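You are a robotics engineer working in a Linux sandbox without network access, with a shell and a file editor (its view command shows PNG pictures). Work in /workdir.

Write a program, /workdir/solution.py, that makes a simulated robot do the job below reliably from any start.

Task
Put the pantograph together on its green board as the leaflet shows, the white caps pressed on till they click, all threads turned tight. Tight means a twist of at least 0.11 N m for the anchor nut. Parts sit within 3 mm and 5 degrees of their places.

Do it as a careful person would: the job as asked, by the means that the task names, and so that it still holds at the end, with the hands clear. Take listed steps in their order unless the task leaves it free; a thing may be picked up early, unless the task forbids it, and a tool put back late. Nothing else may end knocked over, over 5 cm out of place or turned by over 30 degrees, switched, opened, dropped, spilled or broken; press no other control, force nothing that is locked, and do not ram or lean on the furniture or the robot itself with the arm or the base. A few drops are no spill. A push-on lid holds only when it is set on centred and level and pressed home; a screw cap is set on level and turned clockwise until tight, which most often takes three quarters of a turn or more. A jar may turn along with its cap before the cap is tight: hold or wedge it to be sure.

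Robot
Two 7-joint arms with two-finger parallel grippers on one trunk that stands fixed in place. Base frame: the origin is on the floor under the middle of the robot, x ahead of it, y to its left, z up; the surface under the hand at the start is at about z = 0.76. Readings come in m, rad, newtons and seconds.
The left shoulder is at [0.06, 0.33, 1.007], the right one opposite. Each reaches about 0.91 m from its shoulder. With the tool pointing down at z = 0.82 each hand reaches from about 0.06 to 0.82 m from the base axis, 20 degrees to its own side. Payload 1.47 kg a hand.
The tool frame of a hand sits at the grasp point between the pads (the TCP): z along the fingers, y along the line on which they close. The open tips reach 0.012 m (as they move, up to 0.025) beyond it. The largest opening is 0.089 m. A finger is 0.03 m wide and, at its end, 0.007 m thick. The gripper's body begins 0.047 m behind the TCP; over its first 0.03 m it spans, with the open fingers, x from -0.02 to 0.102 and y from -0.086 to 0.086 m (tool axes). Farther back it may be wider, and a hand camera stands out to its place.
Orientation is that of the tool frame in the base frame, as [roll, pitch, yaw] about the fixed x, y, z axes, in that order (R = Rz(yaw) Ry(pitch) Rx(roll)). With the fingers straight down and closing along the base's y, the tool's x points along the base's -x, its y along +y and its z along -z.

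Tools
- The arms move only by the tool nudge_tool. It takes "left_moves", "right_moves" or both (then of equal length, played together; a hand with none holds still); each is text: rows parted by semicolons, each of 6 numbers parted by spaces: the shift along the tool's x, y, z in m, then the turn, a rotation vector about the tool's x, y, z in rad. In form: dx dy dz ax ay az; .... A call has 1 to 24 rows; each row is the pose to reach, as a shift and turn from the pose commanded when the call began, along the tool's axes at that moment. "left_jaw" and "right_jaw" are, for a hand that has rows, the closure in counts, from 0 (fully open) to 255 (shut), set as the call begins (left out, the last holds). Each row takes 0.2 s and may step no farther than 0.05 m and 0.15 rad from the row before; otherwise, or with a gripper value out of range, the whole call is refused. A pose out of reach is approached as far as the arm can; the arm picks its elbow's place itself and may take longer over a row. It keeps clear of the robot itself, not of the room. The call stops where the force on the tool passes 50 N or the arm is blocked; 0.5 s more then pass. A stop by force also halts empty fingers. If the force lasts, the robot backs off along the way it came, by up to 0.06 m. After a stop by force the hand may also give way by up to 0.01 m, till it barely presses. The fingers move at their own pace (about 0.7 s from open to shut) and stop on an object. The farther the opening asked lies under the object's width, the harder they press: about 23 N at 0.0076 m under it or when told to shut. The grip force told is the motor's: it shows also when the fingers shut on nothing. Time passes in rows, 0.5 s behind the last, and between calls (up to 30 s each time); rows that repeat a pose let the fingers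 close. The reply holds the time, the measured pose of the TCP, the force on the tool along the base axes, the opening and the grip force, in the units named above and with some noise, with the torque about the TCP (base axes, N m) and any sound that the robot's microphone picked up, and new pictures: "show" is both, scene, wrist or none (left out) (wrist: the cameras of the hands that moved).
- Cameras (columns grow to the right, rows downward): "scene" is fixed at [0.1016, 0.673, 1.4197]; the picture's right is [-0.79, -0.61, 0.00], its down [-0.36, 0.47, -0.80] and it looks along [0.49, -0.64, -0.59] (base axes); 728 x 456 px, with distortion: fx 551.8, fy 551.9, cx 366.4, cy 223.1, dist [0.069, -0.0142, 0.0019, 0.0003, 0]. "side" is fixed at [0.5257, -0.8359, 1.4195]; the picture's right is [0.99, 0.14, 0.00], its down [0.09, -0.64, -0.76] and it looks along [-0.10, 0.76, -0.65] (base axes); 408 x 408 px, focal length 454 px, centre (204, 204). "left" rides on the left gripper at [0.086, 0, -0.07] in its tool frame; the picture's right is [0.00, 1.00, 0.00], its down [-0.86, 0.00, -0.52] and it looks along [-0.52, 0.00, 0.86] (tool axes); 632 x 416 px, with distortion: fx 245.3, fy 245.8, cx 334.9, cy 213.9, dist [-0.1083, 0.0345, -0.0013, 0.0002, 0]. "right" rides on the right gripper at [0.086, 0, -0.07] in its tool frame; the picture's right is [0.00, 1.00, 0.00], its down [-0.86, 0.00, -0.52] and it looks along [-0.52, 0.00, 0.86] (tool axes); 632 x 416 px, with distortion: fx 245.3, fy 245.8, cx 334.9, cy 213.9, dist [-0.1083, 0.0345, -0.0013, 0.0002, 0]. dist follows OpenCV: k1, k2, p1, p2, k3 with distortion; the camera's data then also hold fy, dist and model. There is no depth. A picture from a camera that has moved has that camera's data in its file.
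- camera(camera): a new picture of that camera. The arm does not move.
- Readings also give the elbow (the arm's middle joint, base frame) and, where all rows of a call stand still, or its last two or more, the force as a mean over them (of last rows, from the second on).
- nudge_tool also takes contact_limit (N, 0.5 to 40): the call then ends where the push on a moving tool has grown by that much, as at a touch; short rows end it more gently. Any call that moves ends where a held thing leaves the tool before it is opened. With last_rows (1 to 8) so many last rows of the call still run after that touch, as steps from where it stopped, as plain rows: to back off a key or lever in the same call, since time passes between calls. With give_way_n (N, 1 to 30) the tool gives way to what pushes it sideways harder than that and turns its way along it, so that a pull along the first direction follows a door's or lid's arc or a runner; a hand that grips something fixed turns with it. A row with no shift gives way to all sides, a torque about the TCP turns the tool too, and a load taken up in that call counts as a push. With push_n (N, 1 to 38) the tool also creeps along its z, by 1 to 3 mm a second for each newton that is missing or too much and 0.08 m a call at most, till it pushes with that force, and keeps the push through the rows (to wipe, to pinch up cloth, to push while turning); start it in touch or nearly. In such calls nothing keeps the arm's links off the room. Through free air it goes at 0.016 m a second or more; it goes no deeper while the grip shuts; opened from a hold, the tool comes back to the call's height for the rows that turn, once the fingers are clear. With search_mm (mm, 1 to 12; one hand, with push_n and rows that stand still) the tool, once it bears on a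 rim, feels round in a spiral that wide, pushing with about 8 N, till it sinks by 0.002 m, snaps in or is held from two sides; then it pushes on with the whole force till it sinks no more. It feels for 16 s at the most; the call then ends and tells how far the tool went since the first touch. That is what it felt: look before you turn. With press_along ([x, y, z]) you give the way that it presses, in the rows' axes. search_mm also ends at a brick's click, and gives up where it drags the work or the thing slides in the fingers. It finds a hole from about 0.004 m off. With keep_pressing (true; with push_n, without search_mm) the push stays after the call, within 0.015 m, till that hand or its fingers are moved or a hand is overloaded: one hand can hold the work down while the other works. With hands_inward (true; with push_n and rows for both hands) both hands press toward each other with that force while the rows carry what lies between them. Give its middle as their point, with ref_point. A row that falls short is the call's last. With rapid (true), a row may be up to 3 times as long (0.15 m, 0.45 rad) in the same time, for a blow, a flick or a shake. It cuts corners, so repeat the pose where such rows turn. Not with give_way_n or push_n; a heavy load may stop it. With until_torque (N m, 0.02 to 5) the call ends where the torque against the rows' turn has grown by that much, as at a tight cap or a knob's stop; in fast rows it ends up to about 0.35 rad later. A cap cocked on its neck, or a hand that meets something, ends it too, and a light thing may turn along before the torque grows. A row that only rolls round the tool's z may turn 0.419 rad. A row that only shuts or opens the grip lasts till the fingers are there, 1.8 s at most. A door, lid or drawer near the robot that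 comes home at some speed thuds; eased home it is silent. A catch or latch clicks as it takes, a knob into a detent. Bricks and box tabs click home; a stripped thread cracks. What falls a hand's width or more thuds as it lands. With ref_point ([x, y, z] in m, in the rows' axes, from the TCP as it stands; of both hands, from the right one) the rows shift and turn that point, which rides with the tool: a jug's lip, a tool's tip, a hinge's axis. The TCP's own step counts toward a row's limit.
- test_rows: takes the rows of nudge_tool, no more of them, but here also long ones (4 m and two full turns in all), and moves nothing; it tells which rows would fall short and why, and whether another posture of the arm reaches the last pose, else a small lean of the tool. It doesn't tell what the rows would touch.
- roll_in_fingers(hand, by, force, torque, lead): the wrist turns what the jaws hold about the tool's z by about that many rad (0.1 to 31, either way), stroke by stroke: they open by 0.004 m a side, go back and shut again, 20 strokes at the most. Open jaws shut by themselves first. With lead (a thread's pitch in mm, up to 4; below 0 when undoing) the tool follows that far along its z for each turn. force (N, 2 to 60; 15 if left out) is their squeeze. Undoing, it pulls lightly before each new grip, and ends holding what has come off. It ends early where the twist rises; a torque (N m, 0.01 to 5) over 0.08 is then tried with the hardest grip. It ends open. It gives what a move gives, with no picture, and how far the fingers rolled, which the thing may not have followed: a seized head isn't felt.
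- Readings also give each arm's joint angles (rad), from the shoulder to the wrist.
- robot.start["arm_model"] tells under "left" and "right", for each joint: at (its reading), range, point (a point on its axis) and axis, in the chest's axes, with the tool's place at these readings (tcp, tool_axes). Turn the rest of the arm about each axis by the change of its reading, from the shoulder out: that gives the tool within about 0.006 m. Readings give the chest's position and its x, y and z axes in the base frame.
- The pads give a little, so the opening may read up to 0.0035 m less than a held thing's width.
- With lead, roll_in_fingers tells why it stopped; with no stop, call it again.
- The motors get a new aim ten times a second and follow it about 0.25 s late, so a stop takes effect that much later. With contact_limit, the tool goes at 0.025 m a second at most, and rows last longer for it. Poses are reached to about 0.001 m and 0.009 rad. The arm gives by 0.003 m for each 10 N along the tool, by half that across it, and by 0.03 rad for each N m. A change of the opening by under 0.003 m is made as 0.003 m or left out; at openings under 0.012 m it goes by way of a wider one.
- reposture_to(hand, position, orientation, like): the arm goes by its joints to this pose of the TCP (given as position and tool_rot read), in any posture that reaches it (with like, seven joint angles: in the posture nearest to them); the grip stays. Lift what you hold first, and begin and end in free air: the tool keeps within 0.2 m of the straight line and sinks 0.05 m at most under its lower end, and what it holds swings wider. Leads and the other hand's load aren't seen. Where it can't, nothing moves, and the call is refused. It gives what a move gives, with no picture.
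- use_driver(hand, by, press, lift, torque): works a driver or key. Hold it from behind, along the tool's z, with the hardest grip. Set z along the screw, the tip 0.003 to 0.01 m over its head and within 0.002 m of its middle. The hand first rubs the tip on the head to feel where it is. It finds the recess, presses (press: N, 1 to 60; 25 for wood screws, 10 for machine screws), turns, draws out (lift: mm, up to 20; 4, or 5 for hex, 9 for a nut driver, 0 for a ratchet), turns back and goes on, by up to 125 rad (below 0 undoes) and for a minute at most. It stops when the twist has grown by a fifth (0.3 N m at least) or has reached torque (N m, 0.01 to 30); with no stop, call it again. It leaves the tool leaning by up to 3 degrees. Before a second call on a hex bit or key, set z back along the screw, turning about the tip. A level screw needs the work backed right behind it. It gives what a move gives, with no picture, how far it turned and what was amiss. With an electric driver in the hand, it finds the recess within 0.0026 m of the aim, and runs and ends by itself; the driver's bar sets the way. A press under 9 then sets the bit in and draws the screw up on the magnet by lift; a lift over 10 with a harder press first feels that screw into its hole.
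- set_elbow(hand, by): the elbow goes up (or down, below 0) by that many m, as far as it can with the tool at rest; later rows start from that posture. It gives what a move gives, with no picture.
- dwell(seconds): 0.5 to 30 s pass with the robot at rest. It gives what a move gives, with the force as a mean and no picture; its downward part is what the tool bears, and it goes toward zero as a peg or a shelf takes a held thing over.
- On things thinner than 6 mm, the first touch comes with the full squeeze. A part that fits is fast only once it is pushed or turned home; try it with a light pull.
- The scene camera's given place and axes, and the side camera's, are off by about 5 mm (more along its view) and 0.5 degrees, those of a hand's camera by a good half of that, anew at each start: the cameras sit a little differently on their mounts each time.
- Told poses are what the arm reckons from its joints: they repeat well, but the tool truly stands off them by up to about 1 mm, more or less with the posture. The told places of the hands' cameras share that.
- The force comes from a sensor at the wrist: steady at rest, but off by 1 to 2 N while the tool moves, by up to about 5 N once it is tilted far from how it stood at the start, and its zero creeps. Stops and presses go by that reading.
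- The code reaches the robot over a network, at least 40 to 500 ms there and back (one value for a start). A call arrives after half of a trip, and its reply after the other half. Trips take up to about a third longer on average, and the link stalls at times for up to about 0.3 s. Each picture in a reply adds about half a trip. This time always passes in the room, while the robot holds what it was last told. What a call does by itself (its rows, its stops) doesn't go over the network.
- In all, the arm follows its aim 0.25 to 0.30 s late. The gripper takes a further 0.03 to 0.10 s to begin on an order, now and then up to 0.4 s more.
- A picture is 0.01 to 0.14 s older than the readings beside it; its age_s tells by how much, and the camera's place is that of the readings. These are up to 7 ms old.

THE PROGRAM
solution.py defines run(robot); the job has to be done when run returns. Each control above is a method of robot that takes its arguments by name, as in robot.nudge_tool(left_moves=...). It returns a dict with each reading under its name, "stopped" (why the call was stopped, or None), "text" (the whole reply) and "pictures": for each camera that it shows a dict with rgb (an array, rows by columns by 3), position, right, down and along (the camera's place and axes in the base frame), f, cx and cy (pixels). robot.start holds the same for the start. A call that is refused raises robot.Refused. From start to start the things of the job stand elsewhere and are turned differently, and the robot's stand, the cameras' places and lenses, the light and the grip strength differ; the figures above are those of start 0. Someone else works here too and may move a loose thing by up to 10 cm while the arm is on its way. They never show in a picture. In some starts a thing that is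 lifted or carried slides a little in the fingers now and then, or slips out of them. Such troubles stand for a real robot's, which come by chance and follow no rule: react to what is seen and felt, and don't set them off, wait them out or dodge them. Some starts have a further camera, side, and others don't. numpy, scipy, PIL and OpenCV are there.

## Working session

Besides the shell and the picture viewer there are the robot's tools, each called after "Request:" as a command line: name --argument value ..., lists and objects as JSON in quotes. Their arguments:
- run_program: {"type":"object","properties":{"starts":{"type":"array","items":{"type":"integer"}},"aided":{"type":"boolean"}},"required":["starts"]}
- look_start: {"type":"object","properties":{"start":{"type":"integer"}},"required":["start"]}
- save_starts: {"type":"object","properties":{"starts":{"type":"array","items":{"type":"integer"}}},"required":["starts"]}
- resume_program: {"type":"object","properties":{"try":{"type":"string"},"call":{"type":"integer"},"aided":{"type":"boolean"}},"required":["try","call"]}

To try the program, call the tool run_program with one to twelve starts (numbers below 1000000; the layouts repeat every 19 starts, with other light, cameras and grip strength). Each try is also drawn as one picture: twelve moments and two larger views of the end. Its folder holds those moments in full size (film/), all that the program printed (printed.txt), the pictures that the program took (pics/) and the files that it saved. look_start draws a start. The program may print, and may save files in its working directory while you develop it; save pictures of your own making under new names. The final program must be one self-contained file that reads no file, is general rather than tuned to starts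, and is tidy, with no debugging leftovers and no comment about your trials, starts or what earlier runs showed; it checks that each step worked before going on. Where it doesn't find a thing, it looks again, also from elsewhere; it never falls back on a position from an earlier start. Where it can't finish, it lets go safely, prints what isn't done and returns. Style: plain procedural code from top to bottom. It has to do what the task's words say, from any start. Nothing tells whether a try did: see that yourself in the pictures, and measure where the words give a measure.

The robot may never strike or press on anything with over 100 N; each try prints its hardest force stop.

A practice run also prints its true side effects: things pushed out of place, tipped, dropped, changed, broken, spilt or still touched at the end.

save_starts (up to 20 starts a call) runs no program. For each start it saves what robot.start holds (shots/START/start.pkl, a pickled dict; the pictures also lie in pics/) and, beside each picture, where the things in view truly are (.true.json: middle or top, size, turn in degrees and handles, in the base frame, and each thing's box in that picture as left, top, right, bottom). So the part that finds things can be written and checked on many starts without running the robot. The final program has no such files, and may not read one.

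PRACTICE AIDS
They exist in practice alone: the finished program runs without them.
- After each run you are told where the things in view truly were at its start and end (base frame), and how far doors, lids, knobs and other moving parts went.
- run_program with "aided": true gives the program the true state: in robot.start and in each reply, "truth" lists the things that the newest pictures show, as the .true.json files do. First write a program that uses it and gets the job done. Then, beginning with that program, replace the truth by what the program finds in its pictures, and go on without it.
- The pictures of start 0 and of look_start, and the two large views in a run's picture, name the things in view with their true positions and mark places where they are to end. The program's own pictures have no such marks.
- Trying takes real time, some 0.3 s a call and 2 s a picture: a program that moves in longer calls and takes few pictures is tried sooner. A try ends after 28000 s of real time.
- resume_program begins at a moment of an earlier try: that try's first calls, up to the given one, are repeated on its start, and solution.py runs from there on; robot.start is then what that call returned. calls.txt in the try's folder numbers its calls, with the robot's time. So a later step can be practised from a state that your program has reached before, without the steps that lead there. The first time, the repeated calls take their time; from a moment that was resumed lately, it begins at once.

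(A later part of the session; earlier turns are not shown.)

Request:
run_program --starts '[83,84,85,86,87,88,89,90]' --aided true

```text
start 83: the program ran to its end; ended at 1559 s after 384 calls; force stops 0; side effects: none; picture: runs/041_start83/film.png
truly, at the start (base frame, m): setting board middle [0.575, -0.071, 0.778], turned -92.0 degrees; pivot foot middle [0.442, -0.366, 0.782], turned 56.0 degrees; pivot foot middle [0.53, -0.439, 0.782], turned -178.0 degrees; pivot foot middle [0.489, -0.41, 0.782], turned -178.0 degrees; tracer foot middle [0.639, -0.483, 0.778], turned -79.0 degrees; long arm middle [0.575, 0.285, 0.776], turned 0.0 degrees; long arm middle [0.575, 0.235, 0.776], turned 0.0 degrees; short arm middle [0.575, 0.185, 0.776], turned 0.0 degrees; short arm middle [0.575, 0.135, 0.776], turned 0.0 degrees; lead holder middle [0.59, -0.307, 0.773], turned 27.0 degrees; ring weight middle [0.54, -0.35, 0.771], turned 107.0 degrees; pivot cap middle [0.55, -0.306, 0.772], turned -108.0 degrees; pivot cap middle [0.722, -0.346, 0.766], turned -56.0 degrees; pivot cap middle [0.689, -0.478, 0.769], turned 67.0 degrees; pivot cap middle [0.629, -0.279, 0.772], turned 32.0 degrees; anchor nut middle [0.663, -0.373, 0.772], turned 58.0 degrees
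truly, at the end (base frame, m): setting board middle [0.575, -0.069, 0.778], turned -92.0 degrees; pivot foot middle [0.58, -0.005, 0.783], turned 86.0 degrees; pivot foot middle [0.576, -0.134, 0.783], turned -146.0 degrees; pivot foot middle [0.658, -0.072, 0.783], turned 124.0 degrees; tracer foot middle [0.498, -0.067, 0.783], turned -27.0 degrees; long arm middle [0.576, -0.134, 0.788], turned -143.0 degrees; long arm middle [0.58, -0.005, 0.783], turned -41.0 degrees; short arm middle [0.537, -0.101, 0.783], turned -41.0 degrees; short arm middle [0.539, -0.036, 0.788], turned 37.0 degrees; lead holder middle [0.494, -0.197, 0.798], turned 41.0 degrees; ring weight middle [0.494, -0.197, 0.813], turned 128.0 degrees; pivot cap middle [0.658, -0.072, 0.798], turned -110.0 degrees; pivot cap middle [0.576, -0.134, 0.798], turned -50.0 degrees; pivot cap middle [0.498, -0.067, 0.798], turned 179.0 degrees; pivot cap middle [0.58, -0.005, 0.798], turned 53.0 degrees; anchor nut middle [0.502, 0.063, 0.792], turned 113.0 degrees
foot left: a part slipped out of the right hand
The pantograph is put together.
cpu 152 wall 948 sim 1558.6 pictures 221 calls 384

start 84: the program ran to its end; ended at 1379 s after 332 calls; force stops 0; side effects: none; picture: runs/041_start84/film.png
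truly, at the start (base frame, m): setting board middle [0.529, -0.083, 0.778], turned -89.0 degrees; pivot foot middle [0.625, -0.328, 0.782], turned -15.0 degrees; pivot foot middle [0.404, -0.366, 0.782], turned 94.0 degrees; pivot foot middle [0.672, -0.286, 0.778], turned 113.0 degrees; tracer foot middle [0.566, -0.46, 0.782], turned -136.0 degrees; long arm middle [0.519, 0.286, 0.776], turned -1.0 degrees; long arm middle [0.519, 0.236, 0.776], turned -1.0 degrees; short arm middle [0.518, 0.186, 0.776], turned -1.0 degrees; short arm middle [0.517, 0.136, 0.776], turned -1.0 degrees; lead holder middle [0.475, -0.393, 0.773], turned 151.0 degrees; ring weight middle [0.619, -0.423, 0.771], turned -34.0 degrees; pivot cap middle [0.404, -0.404, 0.772], turned -128.0 degrees; pivot cap middle [0.48, -0.427, 0.772], turned -74.0 degrees; pivot cap middle [0.411, -0.312, 0.772], turned -10.0 degrees; pivot cap middle [0.645, -0.364, 0.772], turned 95.0 degrees; anchor nut middle [0.383, -0.258, 0.766], turned -68.0 degrees
truly, at the end (base frame, m): setting board middle [0.528, -0.084, 0.778], turned -89.0 degrees; pivot foot middle [0.611, -0.082, 0.783], turned 169.0 degrees; pivot foot middle [0.533, -0.148, 0.783], turned 165.0 degrees; pivot foot middle [0.53, -0.019, 0.783], turned 96.0 degrees; tracer foot middle [0.451, -0.086, 0.783], turned -88.0 degrees; long arm middle [0.533, -0.148, 0.788], turned 40.0 degrees; long arm middle [0.529, -0.019, 0.783], turned -38.0 degrees; short arm middle [0.49, -0.052, 0.788], turned 40.0 degrees; short arm middle [0.491, -0.117, 0.783], turned -38.0 degrees; lead holder middle [0.454, -0.215, 0.798], turned 161.0 degrees; ring weight middle [0.454, -0.215, 0.813], turned -8.0 degrees; pivot cap middle [0.533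, -0.148, 0.798], turned -97.0 degrees; pivot cap middle [0.451, -0.086, 0.798], turned 1.0 degrees; pivot cap middle [0.611, -0.082, 0.798], turned 52.0 degrees; pivot cap middle [0.53, -0.019, 0.798], turned 122.0 degrees; anchor nut middle [0.449, 0.045, 0.792], turned 16.0 degrees
The pantograph is put together.
cpu 192 wall 957 sim 1378.6 pictures 196 calls 332

start 85: the program ran to its end; ended at 1552 s after 396 calls; force stops 0; side effects: none; picture: runs/041_start85/film.png
truly, at the start (base frame, m): setting board middle [0.48, 0.067, 0.778], turned -88.0 degrees; pivot foot middle [0.33, -0.246, 0.779], turned 146.0 degrees; pivot foot middle [0.579, -0.123, 0.782], turned -177.0 degrees; pivot foot middle [0.387, -0.138, 0.782], turned 54.0 degrees; tracer foot middle [0.437, -0.137, 0.782], turned -72.0 degrees; long arm middle [0.468, 0.434, 0.776], turned 4.0 degrees; long arm middle [0.472, 0.384, 0.776], turned 4.0 degrees; short arm middle [0.475, 0.335, 0.776], turned 4.0 degrees; short arm middle [0.479, 0.285, 0.776], turned 4.0 degrees; lead holder middle [0.482, -0.271, 0.773], turned -84.0 degrees; ring weight middle [0.33, -0.19, 0.769], turned 53.0 degrees; pivot cap middle [0.505, -0.331, 0.769], turned -5.0 degrees; pivot cap middle [0.417, -0.26, 0.772], turned 25.0 degrees; pivot cap middle [0.343, -0.138, 0.772], turned -18.0 degrees; pivot cap middle [0.377, -0.292, 0.772], turned -151.0 degrees; anchor nut middle [0.438, -0.184, 0.772], turned 42.0 degrees
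truly, at the end (base frame, m): setting board middle [0.48, 0.068, 0.778], turned -88.0 degrees; pivot foot middle [0.481, 0.133, 0.783], turned 174.0 degrees; pivot foot middle [0.484, 0.003, 0.783], turned -136.0 degrees; pivot foot middle [0.562, 0.07, 0.783], turned -172.0 degrees; tracer foot middle [0.402, 0.065, 0.783], turned -58.0 degrees; long arm middle [0.485, 0.003, 0.788], turned 41.0 degrees; long arm middle [0.48, 0.133, 0.783], turned -37.0 degrees; short arm middle [0.441, 0.099, 0.788], turned 41.0 degrees; short arm middle [0.443, 0.034, 0.783], turned -38.0 degrees; lead holder middle [0.407, -0.065, 0.798], turned -139.0 degrees; ring weight middle [0.408, -0.064, 0.813], turned 6.0 degrees; pivot cap middle [0.402, 0.065, 0.798], turned 51.0 degrees; pivot cap middle [0.484, 0.003, 0.798], turned 113.0 degrees; pivot cap middle [0.481, 0.133, 0.798], turned -1.0 degrees; pivot cap middle [0.562, 0.07, 0.798], turned -93.0 degrees; anchor nut middle [0.399, 0.195, 0.792], turned 82.0 degrees
The pantograph is put together.
cpu 196 wall 1006 sim 1552.1 pictures 212 calls 396

start 86: the program ran to its end; ended at 1709 s after 413 calls; force stops 0; side effects: none; picture: runs/041_start86/film.png
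truly, at the start (base frame, m): setting board middle [0.466, 0.069, 0.778], turned -93.0 degrees; pivot foot middle [0.511, -0.259, 0.782], turned -129.0 degrees; pivot foot middle [0.518, -0.303, 0.782], turned 37.0 degrees; pivot foot middle [0.378, -0.246, 0.782], turned -153.0 degrees; tracer foot middle [0.574, -0.333, 0.778], turned 85.0 degrees; long arm middle [0.46, 0.439, 0.776], turned 2.0 degrees; long arm middle [0.462, 0.389, 0.776], turned 2.0 degrees; short arm middle [0.464, 0.339, 0.776], turned 2.0 degrees; short arm middle [0.466, 0.289, 0.776], turned 2.0 degrees; lead holder middle [0.431, -0.192, 0.773], turned -161.0 degrees; ring weight middle [0.443, -0.236, 0.771], turned 149.0 degrees; pivot cap middle [0.588, -0.283, 0.772], turned 175.0 degrees; pivot cap middle [0.328, -0.283, 0.769], turned -79.0 degrees; pivot cap middle [0.586, -0.201, 0.772], turned 41.0 degrees; pivot cap middle [0.444, -0.333, 0.766], turned -132.0 degrees; anchor nut middle [0.331, -0.31, 0.767], turned 104.0 degrees
truly, at the end (base frame, m): setting board middle [0.465, 0.069, 0.778], turned -92.0 degrees; pivot foot middle [0.465, 0.003, 0.783], turned -95.0 degrees; pivot foot middle [0.548, 0.065, 0.783], turned 57.0 degrees; pivot foot middle [0.471, 0.133, 0.783], turned -150.0 degrees; tracer foot middle [0.389, 0.072, 0.783], turned -145.0 degrees; long arm middle [0.465, 0.003, 0.788], turned 36.0 degrees; long arm middle [0.471, 0.133, 0.783], turned -42.0 degrees; short arm middle [0.43, 0.103, 0.788], turned 37.0 degrees; short arm middle [0.427, 0.038, 0.783], turned -42.0 degrees; lead holder middle [0.383, -0.058, 0.798], turned -90.0 degrees; ring weight middle [0.383, -0.059, 0.813], turned 179.0 degrees; pivot cap middle [0.548, 0.065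, 0.798], turned -120.0 degrees; pivot cap middle [0.389, 0.072, 0.798], turned 26.0 degrees; pivot cap middle [0.471, 0.133, 0.798], turned 74.0 degrees; pivot cap middle [0.465, 0.003, 0.798], turned 10.0 degrees; anchor nut middle [0.394, 0.201, 0.792], turned 143.0 degrees
cap right: a cap has moved
The pantograph is put together.
cpu 281 wall 1151 sim 1709.1 pictures 234 calls 413

start 87: the program ran to its end; ended at 1691 s after 430 calls; force stops 0; side effects: none; picture: runs/041_start87/film.png
truly, at the start (base frame, m): setting board middle [0.518, -0.022, 0.778], turned -88.0 degrees; pivot foot middle [0.568, -0.401, 0.782], turned -158.0 degrees; pivot foot middle [0.478, -0.21, 0.779], turned -54.0 degrees; pivot foot middle [0.616, -0.316, 0.782], turned -105.0 degrees; tracer foot middle [0.45, -0.434, 0.778], turned -115.0 degrees; long arm middle [0.516, 0.351, 0.776], turned 0.0 degrees; long arm middle [0.516, 0.301, 0.776], turned 0.0 degrees; short arm middle [0.516, 0.251, 0.776], turned 0.0 degrees; short arm middle [0.516, 0.201, 0.776], turned 0.0 degrees; lead holder middle [0.405, -0.386, 0.773], turned -143.0 degrees; ring weight middle [0.477, -0.357, 0.771], turned -80.0 degrees; pivot cap middle [0.41, -0.252, 0.772], turned -45.0 degrees; pivot cap middle [0.64, -0.426, 0.77], turned -70.0 degrees; pivot cap middle [0.376, -0.327, 0.769], turned -87.0 degrees; pivot cap middle [0.483, -0.292, 0.772], turned 2.0 degrees; anchor nut middle [0.519, -0.415, 0.772], turned 148.0 degrees
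truly, at the end (base frame, m): setting board middle [0.517, -0.022, 0.778], turned -88.0 degrees; pivot foot middle [0.6, -0.018, 0.783], turned -1.0 degrees; pivot foot middle [0.523, -0.086, 0.783], turned -30.0 degrees; pivot foot middle [0.518, 0.043, 0.783], turned -66.0 degrees; tracer foot middle [0.441, -0.025, 0.783], turned 33.0 degrees; long arm middle [0.523, -0.086, 0.788], turned 41.0 degrees; long arm middle [0.518, 0.043, 0.783], turned -37.0 degrees; short arm middle [0.482, -0.055, 0.783], turned -37.0 degrees; short arm middle [0.48, 0.009, 0.788], turned 42.0 degrees; lead holder middle [0.445, -0.154, 0.798], turned 146.0 degrees; ring weight middle [0.446, -0.154, 0.813], turned -26.0 degrees; pivot cap middle [0.518, 0.043, 0.798], turned -21.0 degrees; pivot cap middle [0.523, -0.086, 0.798], turned 17.0 degrees; pivot cap middle [0.441, -0.025, 0.798], turned -26.0 degrees; pivot cap middle [0.6, -0.018, 0.798], turned 30.0 degrees; anchor nut middle [0.435, 0.105, 0.792], turned -159.0 degrees
cap tracer: a cap is not where it was seen
The pantograph is put together.
cpu 298 wall 1148 sim 1690.6 pictures 240 calls 430

start 88: the program ran to its end; ended at 1635 s after 404 calls; force stops 0; side effects: none; picture: runs/041_start88/film.png
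truly, at the start (base frame, m): setting board middle [0.443, 0.029, 0.778], turned -90.0 degrees; pivot foot middle [0.388, -0.245, 0.782], turned 125.0 degrees; pivot foot middle [0.531, -0.258, 0.782], turned -70.0 degrees; pivot foot middle [0.414, -0.297, 0.782], turned -96.0 degrees; tracer foot middle [0.589, -0.394, 0.771], turned 6.0 degrees; long arm middle [0.454, 0.393, 0.776], turned 3.0 degrees; long arm middle [0.457, 0.343, 0.776], turned 3.0 degrees; short arm middle [0.46, 0.293, 0.776], turned 3.0 degrees; short arm middle [0.463, 0.244, 0.776], turned 3.0 degrees; lead holder middle [0.618, -0.158, 0.767], turned -76.0 degrees; ring weight middle [0.419, -0.367, 0.771], turned 31.0 degrees; pivot cap middle [0.371, -0.31, 0.772], turned 96.0 degrees; pivot cap middle [0.33, -0.336, 0.766], turned 122.0 degrees; pivot cap middle [0.573, -0.274, 0.772], turned -76.0 degrees; pivot cap middle [0.523, -0.301, 0.772], turned 161.0 degrees; anchor nut middle [0.474, -0.243, 0.772], turned 64.0 degrees
truly, at the end (base frame, m): setting board middle [0.445, 0.027, 0.778], turned -90.0 degrees; pivot foot middle [0.528, 0.027, 0.783], turned -126.0 degrees; pivot foot middle [0.447, 0.092, 0.783], turned -90.0 degrees; pivot foot middle [0.448, -0.038, 0.783], turned 169.0 degrees; tracer foot middle [0.368, 0.027, 0.783], turned -43.0 degrees; long arm middle [0.448, -0.037, 0.788], turned 39.0 degrees; long arm middle [0.447, 0.093, 0.783], turned -39.0 degrees; short arm middle [0.408, -0.006, 0.783], turned -39.0 degrees; short arm middle [0.408, 0.06, 0.788], turned 40.0 degrees; lead holder middle [0.368, -0.103, 0.798], turned 92.0 degrees; ring weight middle [0.369, -0.102, 0.813], turned 144.0 degrees; pivot cap middle [0.528, 0.027, 0.798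], turned 113.0 degrees; pivot cap middle [0.447, 0.092, 0.798], turned 159.0 degrees; pivot cap middle [0.448, -0.038, 0.798], turned -47.0 degrees; pivot cap middle [0.368, 0.027, 0.798], turned -113.0 degrees; anchor nut middle [0.368, 0.157, 0.792], turned 128.0 degrees
foot right: something is in the way beside a foot
ring: a part slipped out of the right hand
The pantograph is put together.
cpu 260 wall 1110 sim 1634.5 pictures 243 calls 404

start 89: the program ran to its end; ended at 1599 s after 385 calls; force stops 0; side effects: none; picture: runs/041_start89/film.png
truly, at the start (base frame, m): setting board middle [0.661, 0.071, 0.778], turned -86.0 degrees; pivot foot middle [0.763, -0.175, 0.782], turned 14.0 degrees; pivot foot middle [0.55, -0.195, 0.782], turned 122.0 degrees; pivot foot middle [0.678, -0.294, 0.782], turned -15.0 degrees; tracer foot middle [0.809, -0.162, 0.782], turned -108.0 degrees; long arm middle [0.677, 0.441, 0.776], turned -3.0 degrees; long arm middle [0.674, 0.391, 0.776], turned -3.0 degrees; short arm middle [0.671, 0.341, 0.776], turned -3.0 degrees; short arm middle [0.669, 0.291, 0.776], turned -3.0 degrees; lead holder middle [0.528, -0.145, 0.767], turned -16.0 degrees; ring weight middle [0.63, -0.134, 0.771], turned -73.0 degrees; pivot cap middle [0.757, -0.262, 0.772], turned -72.0 degrees; pivot cap middle [0.641, -0.2, 0.772], turned -18.0 degrees; pivot cap middle [0.541, -0.259, 0.772], turned 163.0 degrees; pivot cap middle [0.633, -0.242, 0.772], turned 96.0 degrees; anchor nut middle [0.717, -0.202, 0.772], turned -131.0 degrees
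truly, at the end (base frame, m): setting board middle [0.66, 0.071, 0.778], turned -86.0 degrees; pivot foot middle [0.743, 0.077, 0.783], turned 46.0 degrees; pivot foot middle [0.658, 0.137, 0.783], turned 153.0 degrees; pivot foot middle [0.668, 0.007, 0.783], turned 22.0 degrees; tracer foot middle [0.583, 0.066, 0.783], turned -109.0 degrees; long arm middle [0.667, 0.006, 0.788], turned 43.0 degrees; long arm middle [0.658, 0.136, 0.783], turned -35.0 degrees; short arm middle [0.625, 0.036, 0.783], turned -36.0 degrees; short arm middle [0.621, 0.102, 0.788], turned 44.0 degrees; lead holder middle [0.592, -0.064, 0.798], turned 95.0 degrees; ring weight middle [0.592, -0.064, 0.813], turned -38.0 degrees; pivot cap middle [0.668, 0.007, 0.798], turned -48.0 degrees; pivot cap middle [0.658, 0.137, 0.798], turned 10.0 degrees; pivot cap middle [0.743, 0.077, 0.798], turned -156.0 degrees; pivot cap middle [0.583, 0.066, 0.798], turned 151.0 degrees; anchor nut middle [0.573, 0.195, 0.792], turned -116.0 degrees
foot tracer: a part slipped out of the right hand
The pantograph is put together.
cpu 236 wall 1043 sim 1599.1 pictures 220 calls 385

start 90: the program ran to its end; ended at 1419 s after 352 calls; force stops 0; side effects: none; picture: runs/041_start90/film.png
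truly, at the start (base frame, m): setting board middle [0.68, 0.12, 0.778], turned -90.0 degrees; pivot foot middle [0.714, -0.125, 0.782], turned 162.0 degrees; pivot foot middle [0.632, -0.199, 0.782], turned -40.0 degrees; pivot foot middle [0.723, -0.214, 0.782], turned -63.0 degrees; tracer foot middle [0.785, -0.284, 0.778], turned -90.0 degrees; long arm middle [0.675, 0.491, 0.776], turned 1.0 degrees; long arm middle [0.676, 0.441, 0.776], turned 1.0 degrees; short arm middle [0.676, 0.391, 0.776], turned 1.0 degrees; short arm middle [0.677, 0.341, 0.776], turned 1.0 degrees; lead holder middle [0.718, -0.179, 0.773], turned -106.0 degrees; ring weight middle [0.658, -0.281, 0.769], turned -97.0 degrees; pivot cap middle [0.789, -0.092, 0.772], turned 142.0 degrees; pivot cap middle [0.542, -0.21, 0.772], turned -161.0 degrees; pivot cap middle [0.669, -0.131, 0.772], turned 164.0 degrees; pivot cap middle [0.641, -0.093, 0.772], turned 159.0 degrees; anchor nut middle [0.541, -0.075, 0.772], turned 7.0 degrees
truly, at the end (base frame, m): setting board middle [0.68, 0.121, 0.778], turned -90.0 degrees; pivot foot middle [0.683, 0.186, 0.783], turned -126.0 degrees; pivot foot middle [0.763, 0.12, 0.783], turned -14.0 degrees; pivot foot middle [0.683, 0.056, 0.783], turned -98.0 degrees; tracer foot middle [0.603, 0.121, 0.783], turned -16.0 degrees; long arm middle [0.682, 0.056, 0.788], turned 39.0 degrees; long arm middle [0.683, 0.186, 0.783], turned -39.0 degrees; short arm middle [0.643, 0.153, 0.788], turned 40.0 degrees; short arm middle [0.642, 0.088, 0.783], turned -39.0 degrees; lead holder middle [0.602, -0.008, 0.798], turned 94.0 degrees; ring weight middle [0.602, -0.008, 0.813], turned 7.0 degrees; pivot cap middle [0.683, 0.056, 0.798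], turned 159.0 degrees; pivot cap middle [0.683, 0.186, 0.798], turned -145.0 degrees; pivot cap middle [0.763, 0.12, 0.798], turned -180.0 degrees; pivot cap middle [0.603, 0.121, 0.798], turned -167.0 degrees; anchor nut middle [0.603, 0.251, 0.792], turned 37.0 degrees
The pantograph is put together.
cpu 136 wall 908 sim 1418.5 pictures 194 calls 352
```

```bash
cd /workdir; python3 st.py 41; ls runs/041_start83 runs/041_start83/film; ls v | head -50
```

```text
83 !a part slipped out of the ri! fle:0(-0.1 0.3 -1.0 e0.19 c0.00) fle:1 fto:1 fri:1 SD ftr:1 a1:2 a2:1 a3:1 a4:1 p24+ cle:1 p24+ cto:3 p24+ cri:1 SD p24+ ctr:1 r r r R R nut:1 hol:1 rin:1
84 SD fle:1 fto:1 fri:1 ftr:1 a1:1 a2:1 a3:1 a4:1 p24+ cle:1 p24+ cto:1 p24+ cri:1 p24+ ctr:1 r r r R R nut:1 SD hol:1 rin:1
85 SD fle:1 fto:1(-0.4 -0.3 -0.4 e0.69 c0.56) fri:1 ftr:1 a1:1 a2:4 a3:1 a4:1 p24+ cle:2 p24+ cto:2 p24+ cri:1 SD p24+ ctr:2 r r r R R nut:1 SD hol:1 SD rin:1(1.2 0.1 0.0 e0.68 c0.83)
86 fle:1 fto:1 fri:1 SD ftr:1 a1:1 a2:1 a3:1 a4:1 p24+ cle:1 p24+ cto:1 !a cap has moved! cri:0(1.6 0.2 0.5 e0.28 c0.06) p24+ cri:1 SD SD p24+ ctr:1 SD r r r R R nut:1 SD hol:1 rin:1
87 fle:1 fto:1 SD fri:1 SD ftr:1 a1:1 a2:1 a3:1 a4:1 p24+ cle:1 p24+ cto:1 SD p24+ cri:1 SD SD !a cap is not where it was se! SD p24+ ctr:1 r r r R R nut:1 SD hol:1 rin:1
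88 fle:1 fto:1(0.3 -0.1 -0.4 e0.59 c0.57) !something is in the way besi! fri:0(0.4 -0.1 -4.5 e0.18 c0.00) fri:2 SD SD ftr:1 a1:1 a2:1 a3:1 a4:1 p24+ cle:1 p24+ cto:1 p24+ cri:1 p24+ ctr:1 r r r R R nut:2 hol:1 !a part slipped out of the ri! rin:0(0.1 -0.1 2.8 e0.31 c0.02) rin:1
89 fle:1 fto:1 fri:1 !a part slipped out of the ri! ftr:0(-0.1 0.3 -1.6 e0.22 c0.00) ftr:1 a1:1 a2:1 a3:1 a4:1 p24+ cle:1 p24+ cto:1 p24+ cri:1 p24+ ctr:1 SD r r r R R nut:1 SD hol:1 rin:1
90 fle:1 fto:1(-1.2 -0.3 -0.6 e0.60 c0.75) fri:1 SD ftr:1 a1:1 a2:1 a3:1 a4:1 p24+ cle:1 p24+ cto:1 p24+ cri:1 p24+ ctr:1 r r r R R nut:1 hol:1 SD rin:1
runs/041_start83:
calls.txt
film
film.png
log.pkl
notes.txt
pics
printed.txt
solution.py

runs/041_start83/film:
00_0s.png
01_41s.png
02_82s.png
03_124s.png
04_215s.png
05_320s.png
06_514s.png
07_709s.png
08_930s.png
09_1090s.png
10_1327s.png
11_1559s.png
a.png
b.png
c.png
leaf.png
leaf0.png
leaf1.png
leaf10.png
leaf11.png
leaf2.png
leaf3.png
leaf4.png
leaf5.png
leaf6.png
leaf7.png
leaf8.png
leaf9.png
```

View /workdir/runs/041_start88/film.png

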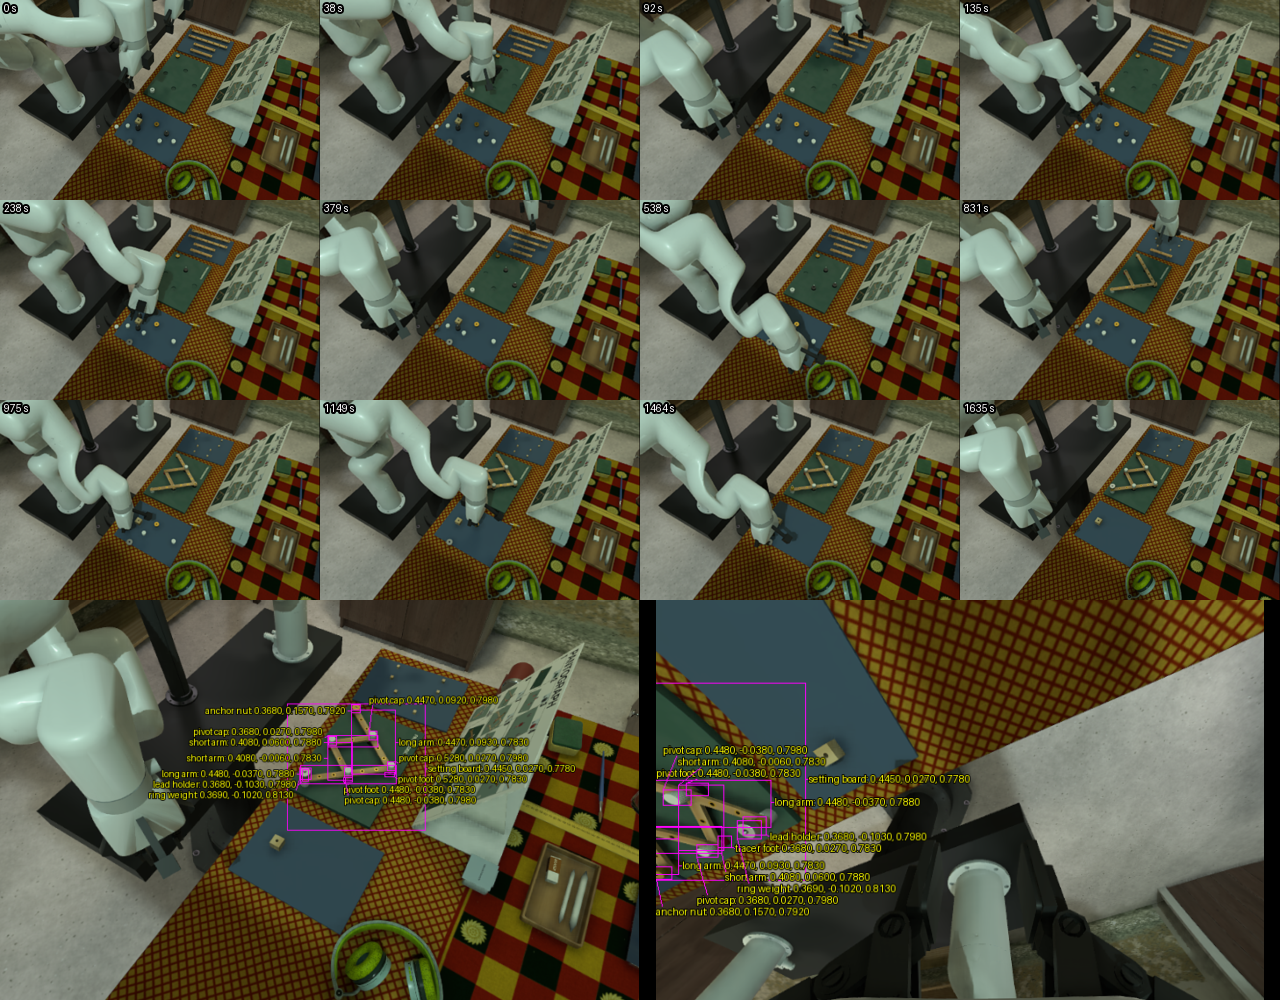

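View /workdir/v/leaf.png

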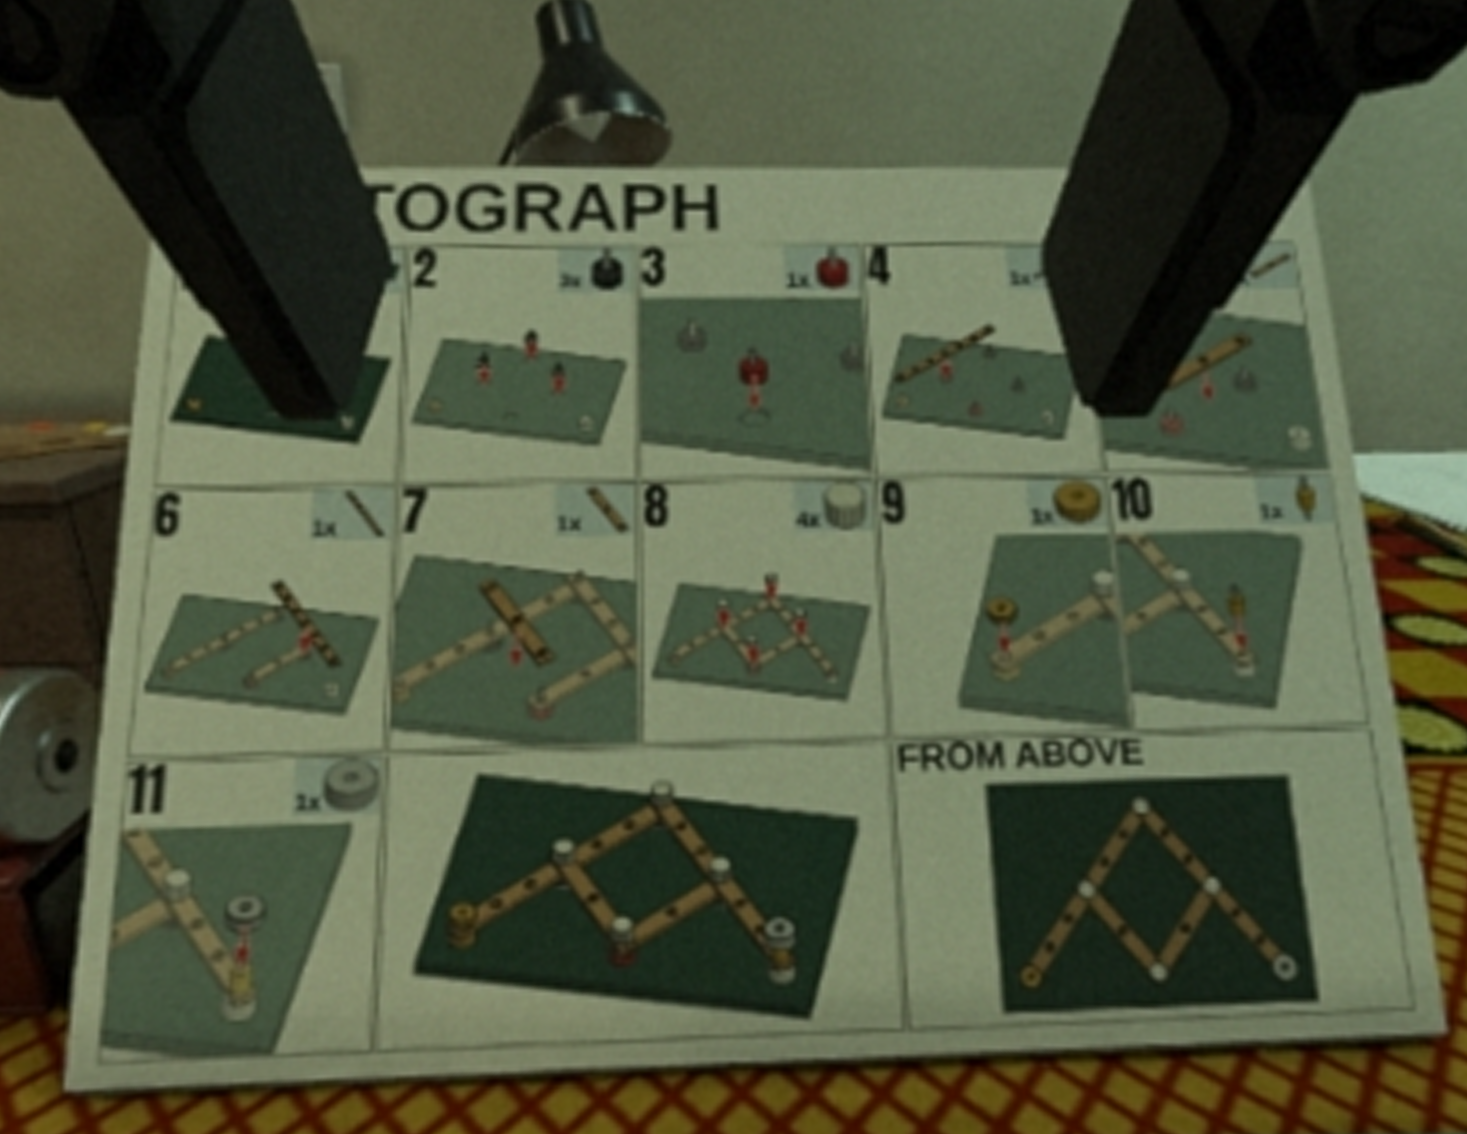

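```bash
cd /workdir; cat src/20_camera.py src/25_colour.py src/30_board.py
```

```text
# ---------------------------------------------------------------- pictures

def finger_boxes(width):
    """Boxes round the fingers and their links, in the tool frame."""
    half, tip = width / 2, tip_reach(width)
    right = [((-0.015, 0.015), (half, half + 0.007), (tip - 0.04, tip)),
             ((-0.009, 0.009), (half, half + 0.012), (tip - 0.04, tip - 0.004)),
             ((-0.017, 0.017), (half - 0.002, half + 0.022), (tip - 0.065, tip - 0.033)),
             ((-0.017, 0.017), (0.012, half * 0.6 + 0.06), (-0.08, tip - 0.05))]
    return right + [(x, (-y[1], -y[0]), z) for x, y, z in right]


def make_view(picture, hand=None, width=FULL_OPENING):
    """A picture with its camera; for a hand's camera also the tool's pose and the fingers' mask."""
    rgb = picture["rgb"].astype(np.float32)
    view = {"hand": hand, "rgb": cv2.GaussianBlur(rgb, (0, 0), 0.7),
            "focal": np.array([picture["f"], picture.get("fy", picture["f"])]),
            "centre": np.array([picture["cx"], picture["cy"]]),
            "dist": np.array(picture.get("dist", np.zeros(5)), float),
            "told": (np.array(picture["position"], float),
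                     nearest_turn(np.array([picture[k] for k in ("right", "down", "along")], float))),
            "width": width}
    view["place"], view["axes"] = view["told"]
    view["clear"] = np.ones(rgb.shape[:2], np.uint8)
    if hand:
        view["tool_axes"] = view["axes"].T @ CAMERA_AXES
        view["tool"] = view["place"] - view["tool_axes"] @ CAMERA_AT
        apply_mount(view)
    return view


def apply_mount(view):
    """Correct a hand's camera by the measured error of its mount."""
    mount, (place, axes) = STATE["mount"][view["hand"]], view["told"]
    view["place"], view["axes"] = place + mount[:3] @ axes, turn(-mount[3:]) @ axes
    view["clear"] = np.ones_like(view["clear"])
    for box in finger_boxes(view["width"]) + [((-0.03, 0.037), (-0.06, 0.06), (-0.075, -0.047))]:
        corners = box_corners(box)
        edges = np.linspace(corners[:, None], corners[None], 5).reshape(-1, 3)
        pixels, ahead = project(view, view["tool"] + edges @ view["tool_axes"].T)
        cv2.fillConvexPoly(view["clear"], cv2.convexHull(pixels[ahead].round().astype(np.int32)), 0)
    view["clear"] = cv2.erode(view["clear"], np.ones((3, 3), np.uint8))


def project(view, points):
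    """Pixels of points, and which of the points lie in the lens's field."""
    local = (points - view["place"]) @ view["axes"].T
    depth = np.maximum(local[..., 2], 1e-3)
    x, y = np.clip(local[..., 0] / depth, -3, 3), np.clip(local[..., 1] / depth, -3, 3)
    k1, k2, p1, p2, k3 = view["dist"]
    r2 = x * x + y * y
    gain = 1 + r2 * (k1 + r2 * (k2 + r2 * k3))
    pixels = np.stack([x * gain + 2 * p1 * x * y + p2 * (r2 + 2 * x * x),
                       y * gain + 2 * p2 * x * y + p1 * (r2 + 2 * y * y)], -1)
    return pixels * view["focal"] + view["centre"], (local[..., 2] > 0.01) & (r2 < 4)


def sample(image, pixels, method=cv2.INTER_LINEAR):
    """The image's values at any array of pixels; zero outside."""
    count = pixels.size // 2
    grid = np.zeros((-(-max(count, 1) // 1024) * 1024, 2), np.float32)
    grid[:count] = pixels.reshape(-1, 2)
    values = cv2.remap(image, grid.reshape(-1, 1024, 2), None, method)
    return values.reshape(-1, *image.shape[2:])[:count].reshape(*pixels.shape[:-1], *image.shape[2:])


def seen_at(view, image, points):
    """The image's values at points of the room, and which points the camera has in sight."""
    pixels, ahead = project(view, points)
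    return sample(image, pixels), ahead & (sample(view["clear"], pixels, cv2.INTER_NEAREST) > 0)


def plane_grid(middle, half, z, cell):
    xs, ys = (np.arange(m - h, m + h, cell) for m, h in zip(middle[:2], np.broadcast_to(half, 2)))
    return np.stack([*np.meshgrid(xs, ys, indexing="ij"), np.full((len(xs), len(ys)), z)], -1)


def across_contour(view, points, tangents, outwards, reach):
    """Search lines across a contour, in half-pixel steps. Returns their pixels, the direction
    in the room that they follow, the size of a pixel there, and which lines are in sight."""
    normals = unit(cross(tangents, points - view["place"]))
    normals *= np.where(dot(normals, outwards) < 0, -1, 1)[..., None]
    pixels, ahead = project(view, points)
    step = project(view, points + normals * 0.1 * MM)[0] - pixels
    size = 0.1 * MM / (length(step) + 1e-9)
    lines = pixels[..., None, :] + unit(step)[..., None, :] * np.arange(-reach, reach + 0.1, 0.5)[:, None]
    middle = 2 * reach
    clear = sample(view["clear"], lines[..., [middle - 4, middle, middle + 4], :], cv2.INTER_NEAREST)
    return lines, normals, size, ahead & clear.all(-1)


def peak(scores):
    """Where each row of scores is highest, in pixels from its middle, and how high."""
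    index = scores[..., 1:-1].argmax(-1)[..., None] + 1
    before, top, after = (np.take_along_axis(scores, index + k, -1)[..., 0] for k in (-1, 0, 1))
    fine = np.clip(0.5 * (before - after) / np.minimum(before - 2 * top + after, -1e-6), -1, 1)
    return (index[..., 0] + fine - (scores.shape[-1] - 1) / 2) / 2, top


def find_edges(view, contour, reach):
    """Match a contour to the picture. Each of its points names the colour step it shows, from
    inside to outside. Returns points, normals, offsets along them, pixel sizes and which count."""
    points, tangents, outwards, colours = contour
    lines, normals, size, in_sight = across_contour(view, points, tangents, outwards, reach + 1)
    values = np.einsum("nkc,nc->nk", sample(view["rgb"], lines, cv2.INTER_CUBIC), colours)
    offset, strength = peak(values[:, 2:] - values[:, :-2])
    keep = in_sight & (size < 1.6 * MM)
    found = (strength > 3) & (np.abs(offset) < reach)
    return points[keep], normals[keep], (offset * size)[keep], size[keep], found[keep]


def circle_contour(centre, radius, colour, count=28):
    out = flat(np.linspace(0, 2 * np.pi, count, endpoint=False))
    return centre + radius * out, cross(UP, out), out, np.tile(colour, (count, 1))


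def line_contour(a, b, out, colour, count):
    points = np.linspace(a, b, count)
    return points, *(np.tile(v, (count, 1)) for v in (unit(b - a), out, colour))


def join(contours):
    return tuple(np.concatenate(column) for column in zip(*contours))


def only(contour, keep):
    return tuple(column[keep] for column in contour)


def placed(contour, origin, axes):
    points, tangents, outwards, colours = contour
    return origin + points @ axes.T, tangents @ axes.T, outwards @ axes.T, colours


def last_view(hand):
    return make_view(STATE["reply"]["pictures"][hand], hand, opening(hand))


def look(hand):
    """Come to rest and take a picture with this hand's camera."""
    hold_still(hand, 3, show="wrist")
    return last_view(hand)


# ---------------------------------------------------------------- colours

# Ranges of log(red / green), log(blue / green), log(blue / red) and log(green), each taken
# against the colour of the board, so that the light and the camera's cast drop out.
ANY = (-9, 9)
PALETTE = {"mat": ((-0.15, 0.22), (0.12, 0.6), (0.04, 9), ANY),
           "board": ((-0.2, 0.15), (-0.25, 0.1), ANY, ANY),
           "grey": ((0.15, 0.48), (-0.08, 0.35), (-0.42, 0.03), ANY),
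           "black": ((0.15, 0.48), (-0.08, 0.35), (-0.42, 0.03), (-9, 0.2)),
           "white": ((0.15, 0.48), (-0.08, 0.35), (-0.42, 0.05), (0.05, 9)),
           "red": ((0.62, 9), (-0.15, 0.4), ANY, ANY),
           "yellow": ((0.28, 0.68), (-9, -0.33), ANY, ANY),
           "lattice": ((0.72, 9), (-9, -0.3), ANY, ANY),
           "wood": ((0.42, 0.68), (-0.55, -0.1), ANY, ANY)}
COLOUR_OF = {"foot": "black", "tracer": "red", "cap": "white", "ring": "white", "nut": "yellow",
             "holder": "yellow", "long": "wood", "short": "wood"}


def colour_map(view, colour):
    """How well each pixel of a hand camera's view has that colour, from 0 to 1."""
    if colour not in view:
        red, green, blue = cv2.split(np.log(view["rgb"] + 6) - STATE["tint"][view["hand"]])
        inside = [np.minimum(value - low, high - value) * sharpness for value, (low, high), sharpness
                  in zip((red - green, blue - green, blue - red, green), PALETTE[colour], (14, 14, 14, 5))]
        view[colour] = cv2.convertScaleAbs(np.clip(np.min(inside, 0) + 0.5, 0, 1), alpha=255)
    return view[colour] / np.float32(255)


def colour_votes(views, colour, points):
    """The mean of a colour at points of the room, over the views that have them in sight."""
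    total, count = 0.0, 0.3
    for view in views:
        value, in_sight = seen_at(view, colour_map(view, colour), points)
        total, count = total + value * in_sight, count + in_sight
    return (total / count).astype(np.float32)


def measure_tint(views):
    grid = board_point(plane_grid([0, 0], BOARD_HALF - 0.01, 0, 5 * MM))
    colours = [rgb[in_sight] for rgb, in_sight in (seen_at(view, view["rgb"], grid) for view in views)]
    STATE["tint"][views[0]["hand"]] = np.log(np.percentile(np.concatenate(colours), 60, axis=0) + 6).astype(np.float32)


# ---------------------------------------------------------------- the board

BRIGHTER = np.ones(3) / np.sqrt(3)
# A step from the board to the cloth that neither shade on the board nor the cloth's pattern shows.
TO_CLOTH = np.array([0.88, -0.41, -0.23])


def greenness(rgb):
    logs = np.log(rgb + 8)
    return ((logs[..., 1] - logs[..., 0] > 0.17) & (logs[..., 1] - logs[..., 2] > 0.06)
            & (logs[..., 1] - logs[..., 2] < 0.55)).astype(np.float32)


def board_point(local):
    origin, axes = STATE["board"]
    return origin + np.asarray(local) @ axes.T


def on_board(points):
    origin, axes = STATE["board"]
    return (np.asarray(points) - origin) @ axes


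def local_seat(step):
    """The pose, in the board's frame, of the part that this step fits."""
    _, spots, height = STEPS[step]
    first, last = SPOTS[spots[0]], SPOTS[spots[-1]]
    return (first + last) / 2 + UP * height * MM, turn(UP * bearing(last - first))


def seat(step):
    origin, axes = local_seat(step)
    return board_point(origin), STATE["board"][1] @ axes


def board_contour(view):
    """The edges of the board, its posts, its empty recesses and its arms that face this camera."""
    eye, done, parts = on_board(view["place"]), STATE["done"], []
    for axis in (0, 1):
        for side in (-1, 1):
            out, along = np.eye(3)[axis] * side, np.eye(3)[1 - axis] * (BOARD_HALF[1 - axis] - 3 * MM)
            middle = out * BOARD_HALF[axis] - UP * BOARD_THICK * (eye @ out > BOARD_HALF[axis])
            parts.append(line_contour(middle - along, middle + along, out, TO_CLOTH, 50))
    if "arm 1" not in done:
        parts.append(circle_contour(SPOTS["anchor"] + UP * ANCHOR_HEIGHT, POST_RADIUS, [-0.8, -0.5, 0.2]))
    if "arm 3" not in done:
        parts.append(circle_contour(SPOTS["boss"] + UP * BOSS_HEIGHT, POST_RADIUS, -BRIGHTER))
    for name in RECESSES:
        if f"foot {name}" not in done:
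            rim = circle_contour(SPOTS[name], RECESS_RADIUS, BRIGHTER, 40)
            parts.append(only(rim, dot(unit(rim[0] - eye), rim[2]) > 0.12))
    for step in done:
        if STEPS[step][0] in ARM_HOLES:
            origin, axes = local_seat(step)
            edges = placed(arm_contour(STEPS[step][0], (eye - origin) @ axes), origin, axes)
            nearest = np.min([length((edges[0] - spot)[:, :2]) for spot in SPOTS.values()], 0)
            parts.append(only(edges, nearest > 13 * MM))
    return placed(join(parts), *STATE["board"])


def best_rectangle(evidence, cell, half, rim):
    """Where a rectangle best covers the evidence, with none on a rim round it: score, cell and yaw."""
    size = np.arange(-int((length(half) + rim) / cell), int((length(half) + rim) / cell) + 1) * cell
    around = np.stack(np.meshgrid(size, size, [0], indexing="ij"), -1)[:, :, 0]
    best = (-np.inf, None, None)
    for yaw in np.arange(-np.pi / 2, np.pi / 2, 0.04):
        beyond = (np.abs(around @ turn(UP * yaw))[..., :2] - half).max(-1)
        inside, outside = beyond < 0, (beyond >= 0) & (beyond < rim)
        mask = (inside / inside.sum() - 0.7 * outside / outside.sum()).astype(np.float32)
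        scores = cv2.filter2D(evidence, -1, mask, borderType=cv2.BORDER_CONSTANT)
        index = np.unravel_index(scores.argmax(), scores.shape)
        best = max(best, (scores[index], index, yaw), key=lambda entry: entry[0])
    return best


def spot_board(views):
    """A rough pose of the board, from the green that the views show on its plane."""
    grid = plane_grid([0.58, 0.0], [0.42, 0.6], TABLE_Z + BOARD_THICK, 4 * MM)
    total, count = 0.0, 0.3
    for view in views:
        green, in_sight = seen_at(view, greenness(view["rgb"]), grid)
        total, count = total + green * in_sight, count + in_sight
    evidence = ((total - 0.4 * (count - 0.3)) / count).astype(np.float32)
    score, index, yaw = best_rectangle(evidence, 4 * MM, BOARD_HALF, 0.02)
    if score < 0.15:
        raise Setback("the board is not in sight")
    STATE["board"] = grid[index], turn(UP * yaw)


def orient_board(views):
    """Of the two ways round, take the one with the white boss and the brass post in place."""
    origin, axes = STATE["board"]
    disc = circle_contour(np.zeros(3), 7 * MM, BRIGHTER)[0]
    scores = []
    for way in (axes, axes @ turn(UP * np.pi)):
        green = [np.zeros(1)]
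        for name, height in (("anchor", ANCHOR_HEIGHT), ("boss", BOSS_HEIGHT)):
            for view in views:
                rgb, in_sight = seen_at(view, view["rgb"], origin + (SPOTS[name] + UP * height + disc) @ way.T)
                green.append(greenness(rgb)[in_sight] - 0.5)
        scores.append((np.concatenate(green).sum(), way))
    STATE["board"] = origin, min(scores, key=lambda entry: entry[0])[1]


def fit_board(views, reaches=(5, 3, 2), mount=False):
    """Refine the board's pose on its edges and, if asked, the mount of the views' camera too.
    Returns the share of edges found and how well the worst direction is pinned down."""
    hand = views[0]["hand"]
    loose = 1e-6 if not mount else 1.0
    spread = np.array([0.02, 0.02, 1e-6 if mount else 0.5 * MM, 0.0015, 0.0015, 0.1,
                       *[0.01 * loose] * 3, *[0.01 * loose] * 3])
    for reach in reaches:
        origin, axes = STATE["board"]
        rows, wanted, weights, expected = [], [], [], 0
        for view in views:
            points, normals, offsets, size, found = find_edges(view, board_contour(view), reach)
            own = -np.c_[normals @ view["axes"].T, cross(points - view["place"], normals) @ view["axes"].T]
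            rows.append(np.c_[normals, cross(points - origin, normals), own * mount][found])
            wanted.append(offsets[found])
            weights.append(1 / (0.6 * size[found]))
            expected += len(found)
        drift = np.r_[0, 0, origin[2] - TABLE_Z - BOARD_THICK, swing(UP, axes[:, 2])[:2], np.zeros(7)]
        step, met, normal = robust_step(np.concatenate(rows), np.concatenate(wanted), np.concatenate(weights),
                                        np.diag(1 / spread), -drift / spread, 0.35 * reach)
        STATE["board"] = origin + step[:3], turn(step[3:6]) @ axes
        if mount:
            STATE["mount"][hand] = STATE["mount"][hand] + step[6:]
            for view in views:
                apply_mount(view)
    doubt = np.sqrt(np.diag(np.linalg.inv(normal)))
    return met.sum() / max(expected, 60), max(doubt[0], doubt[1], 0.1 * doubt[5])
```

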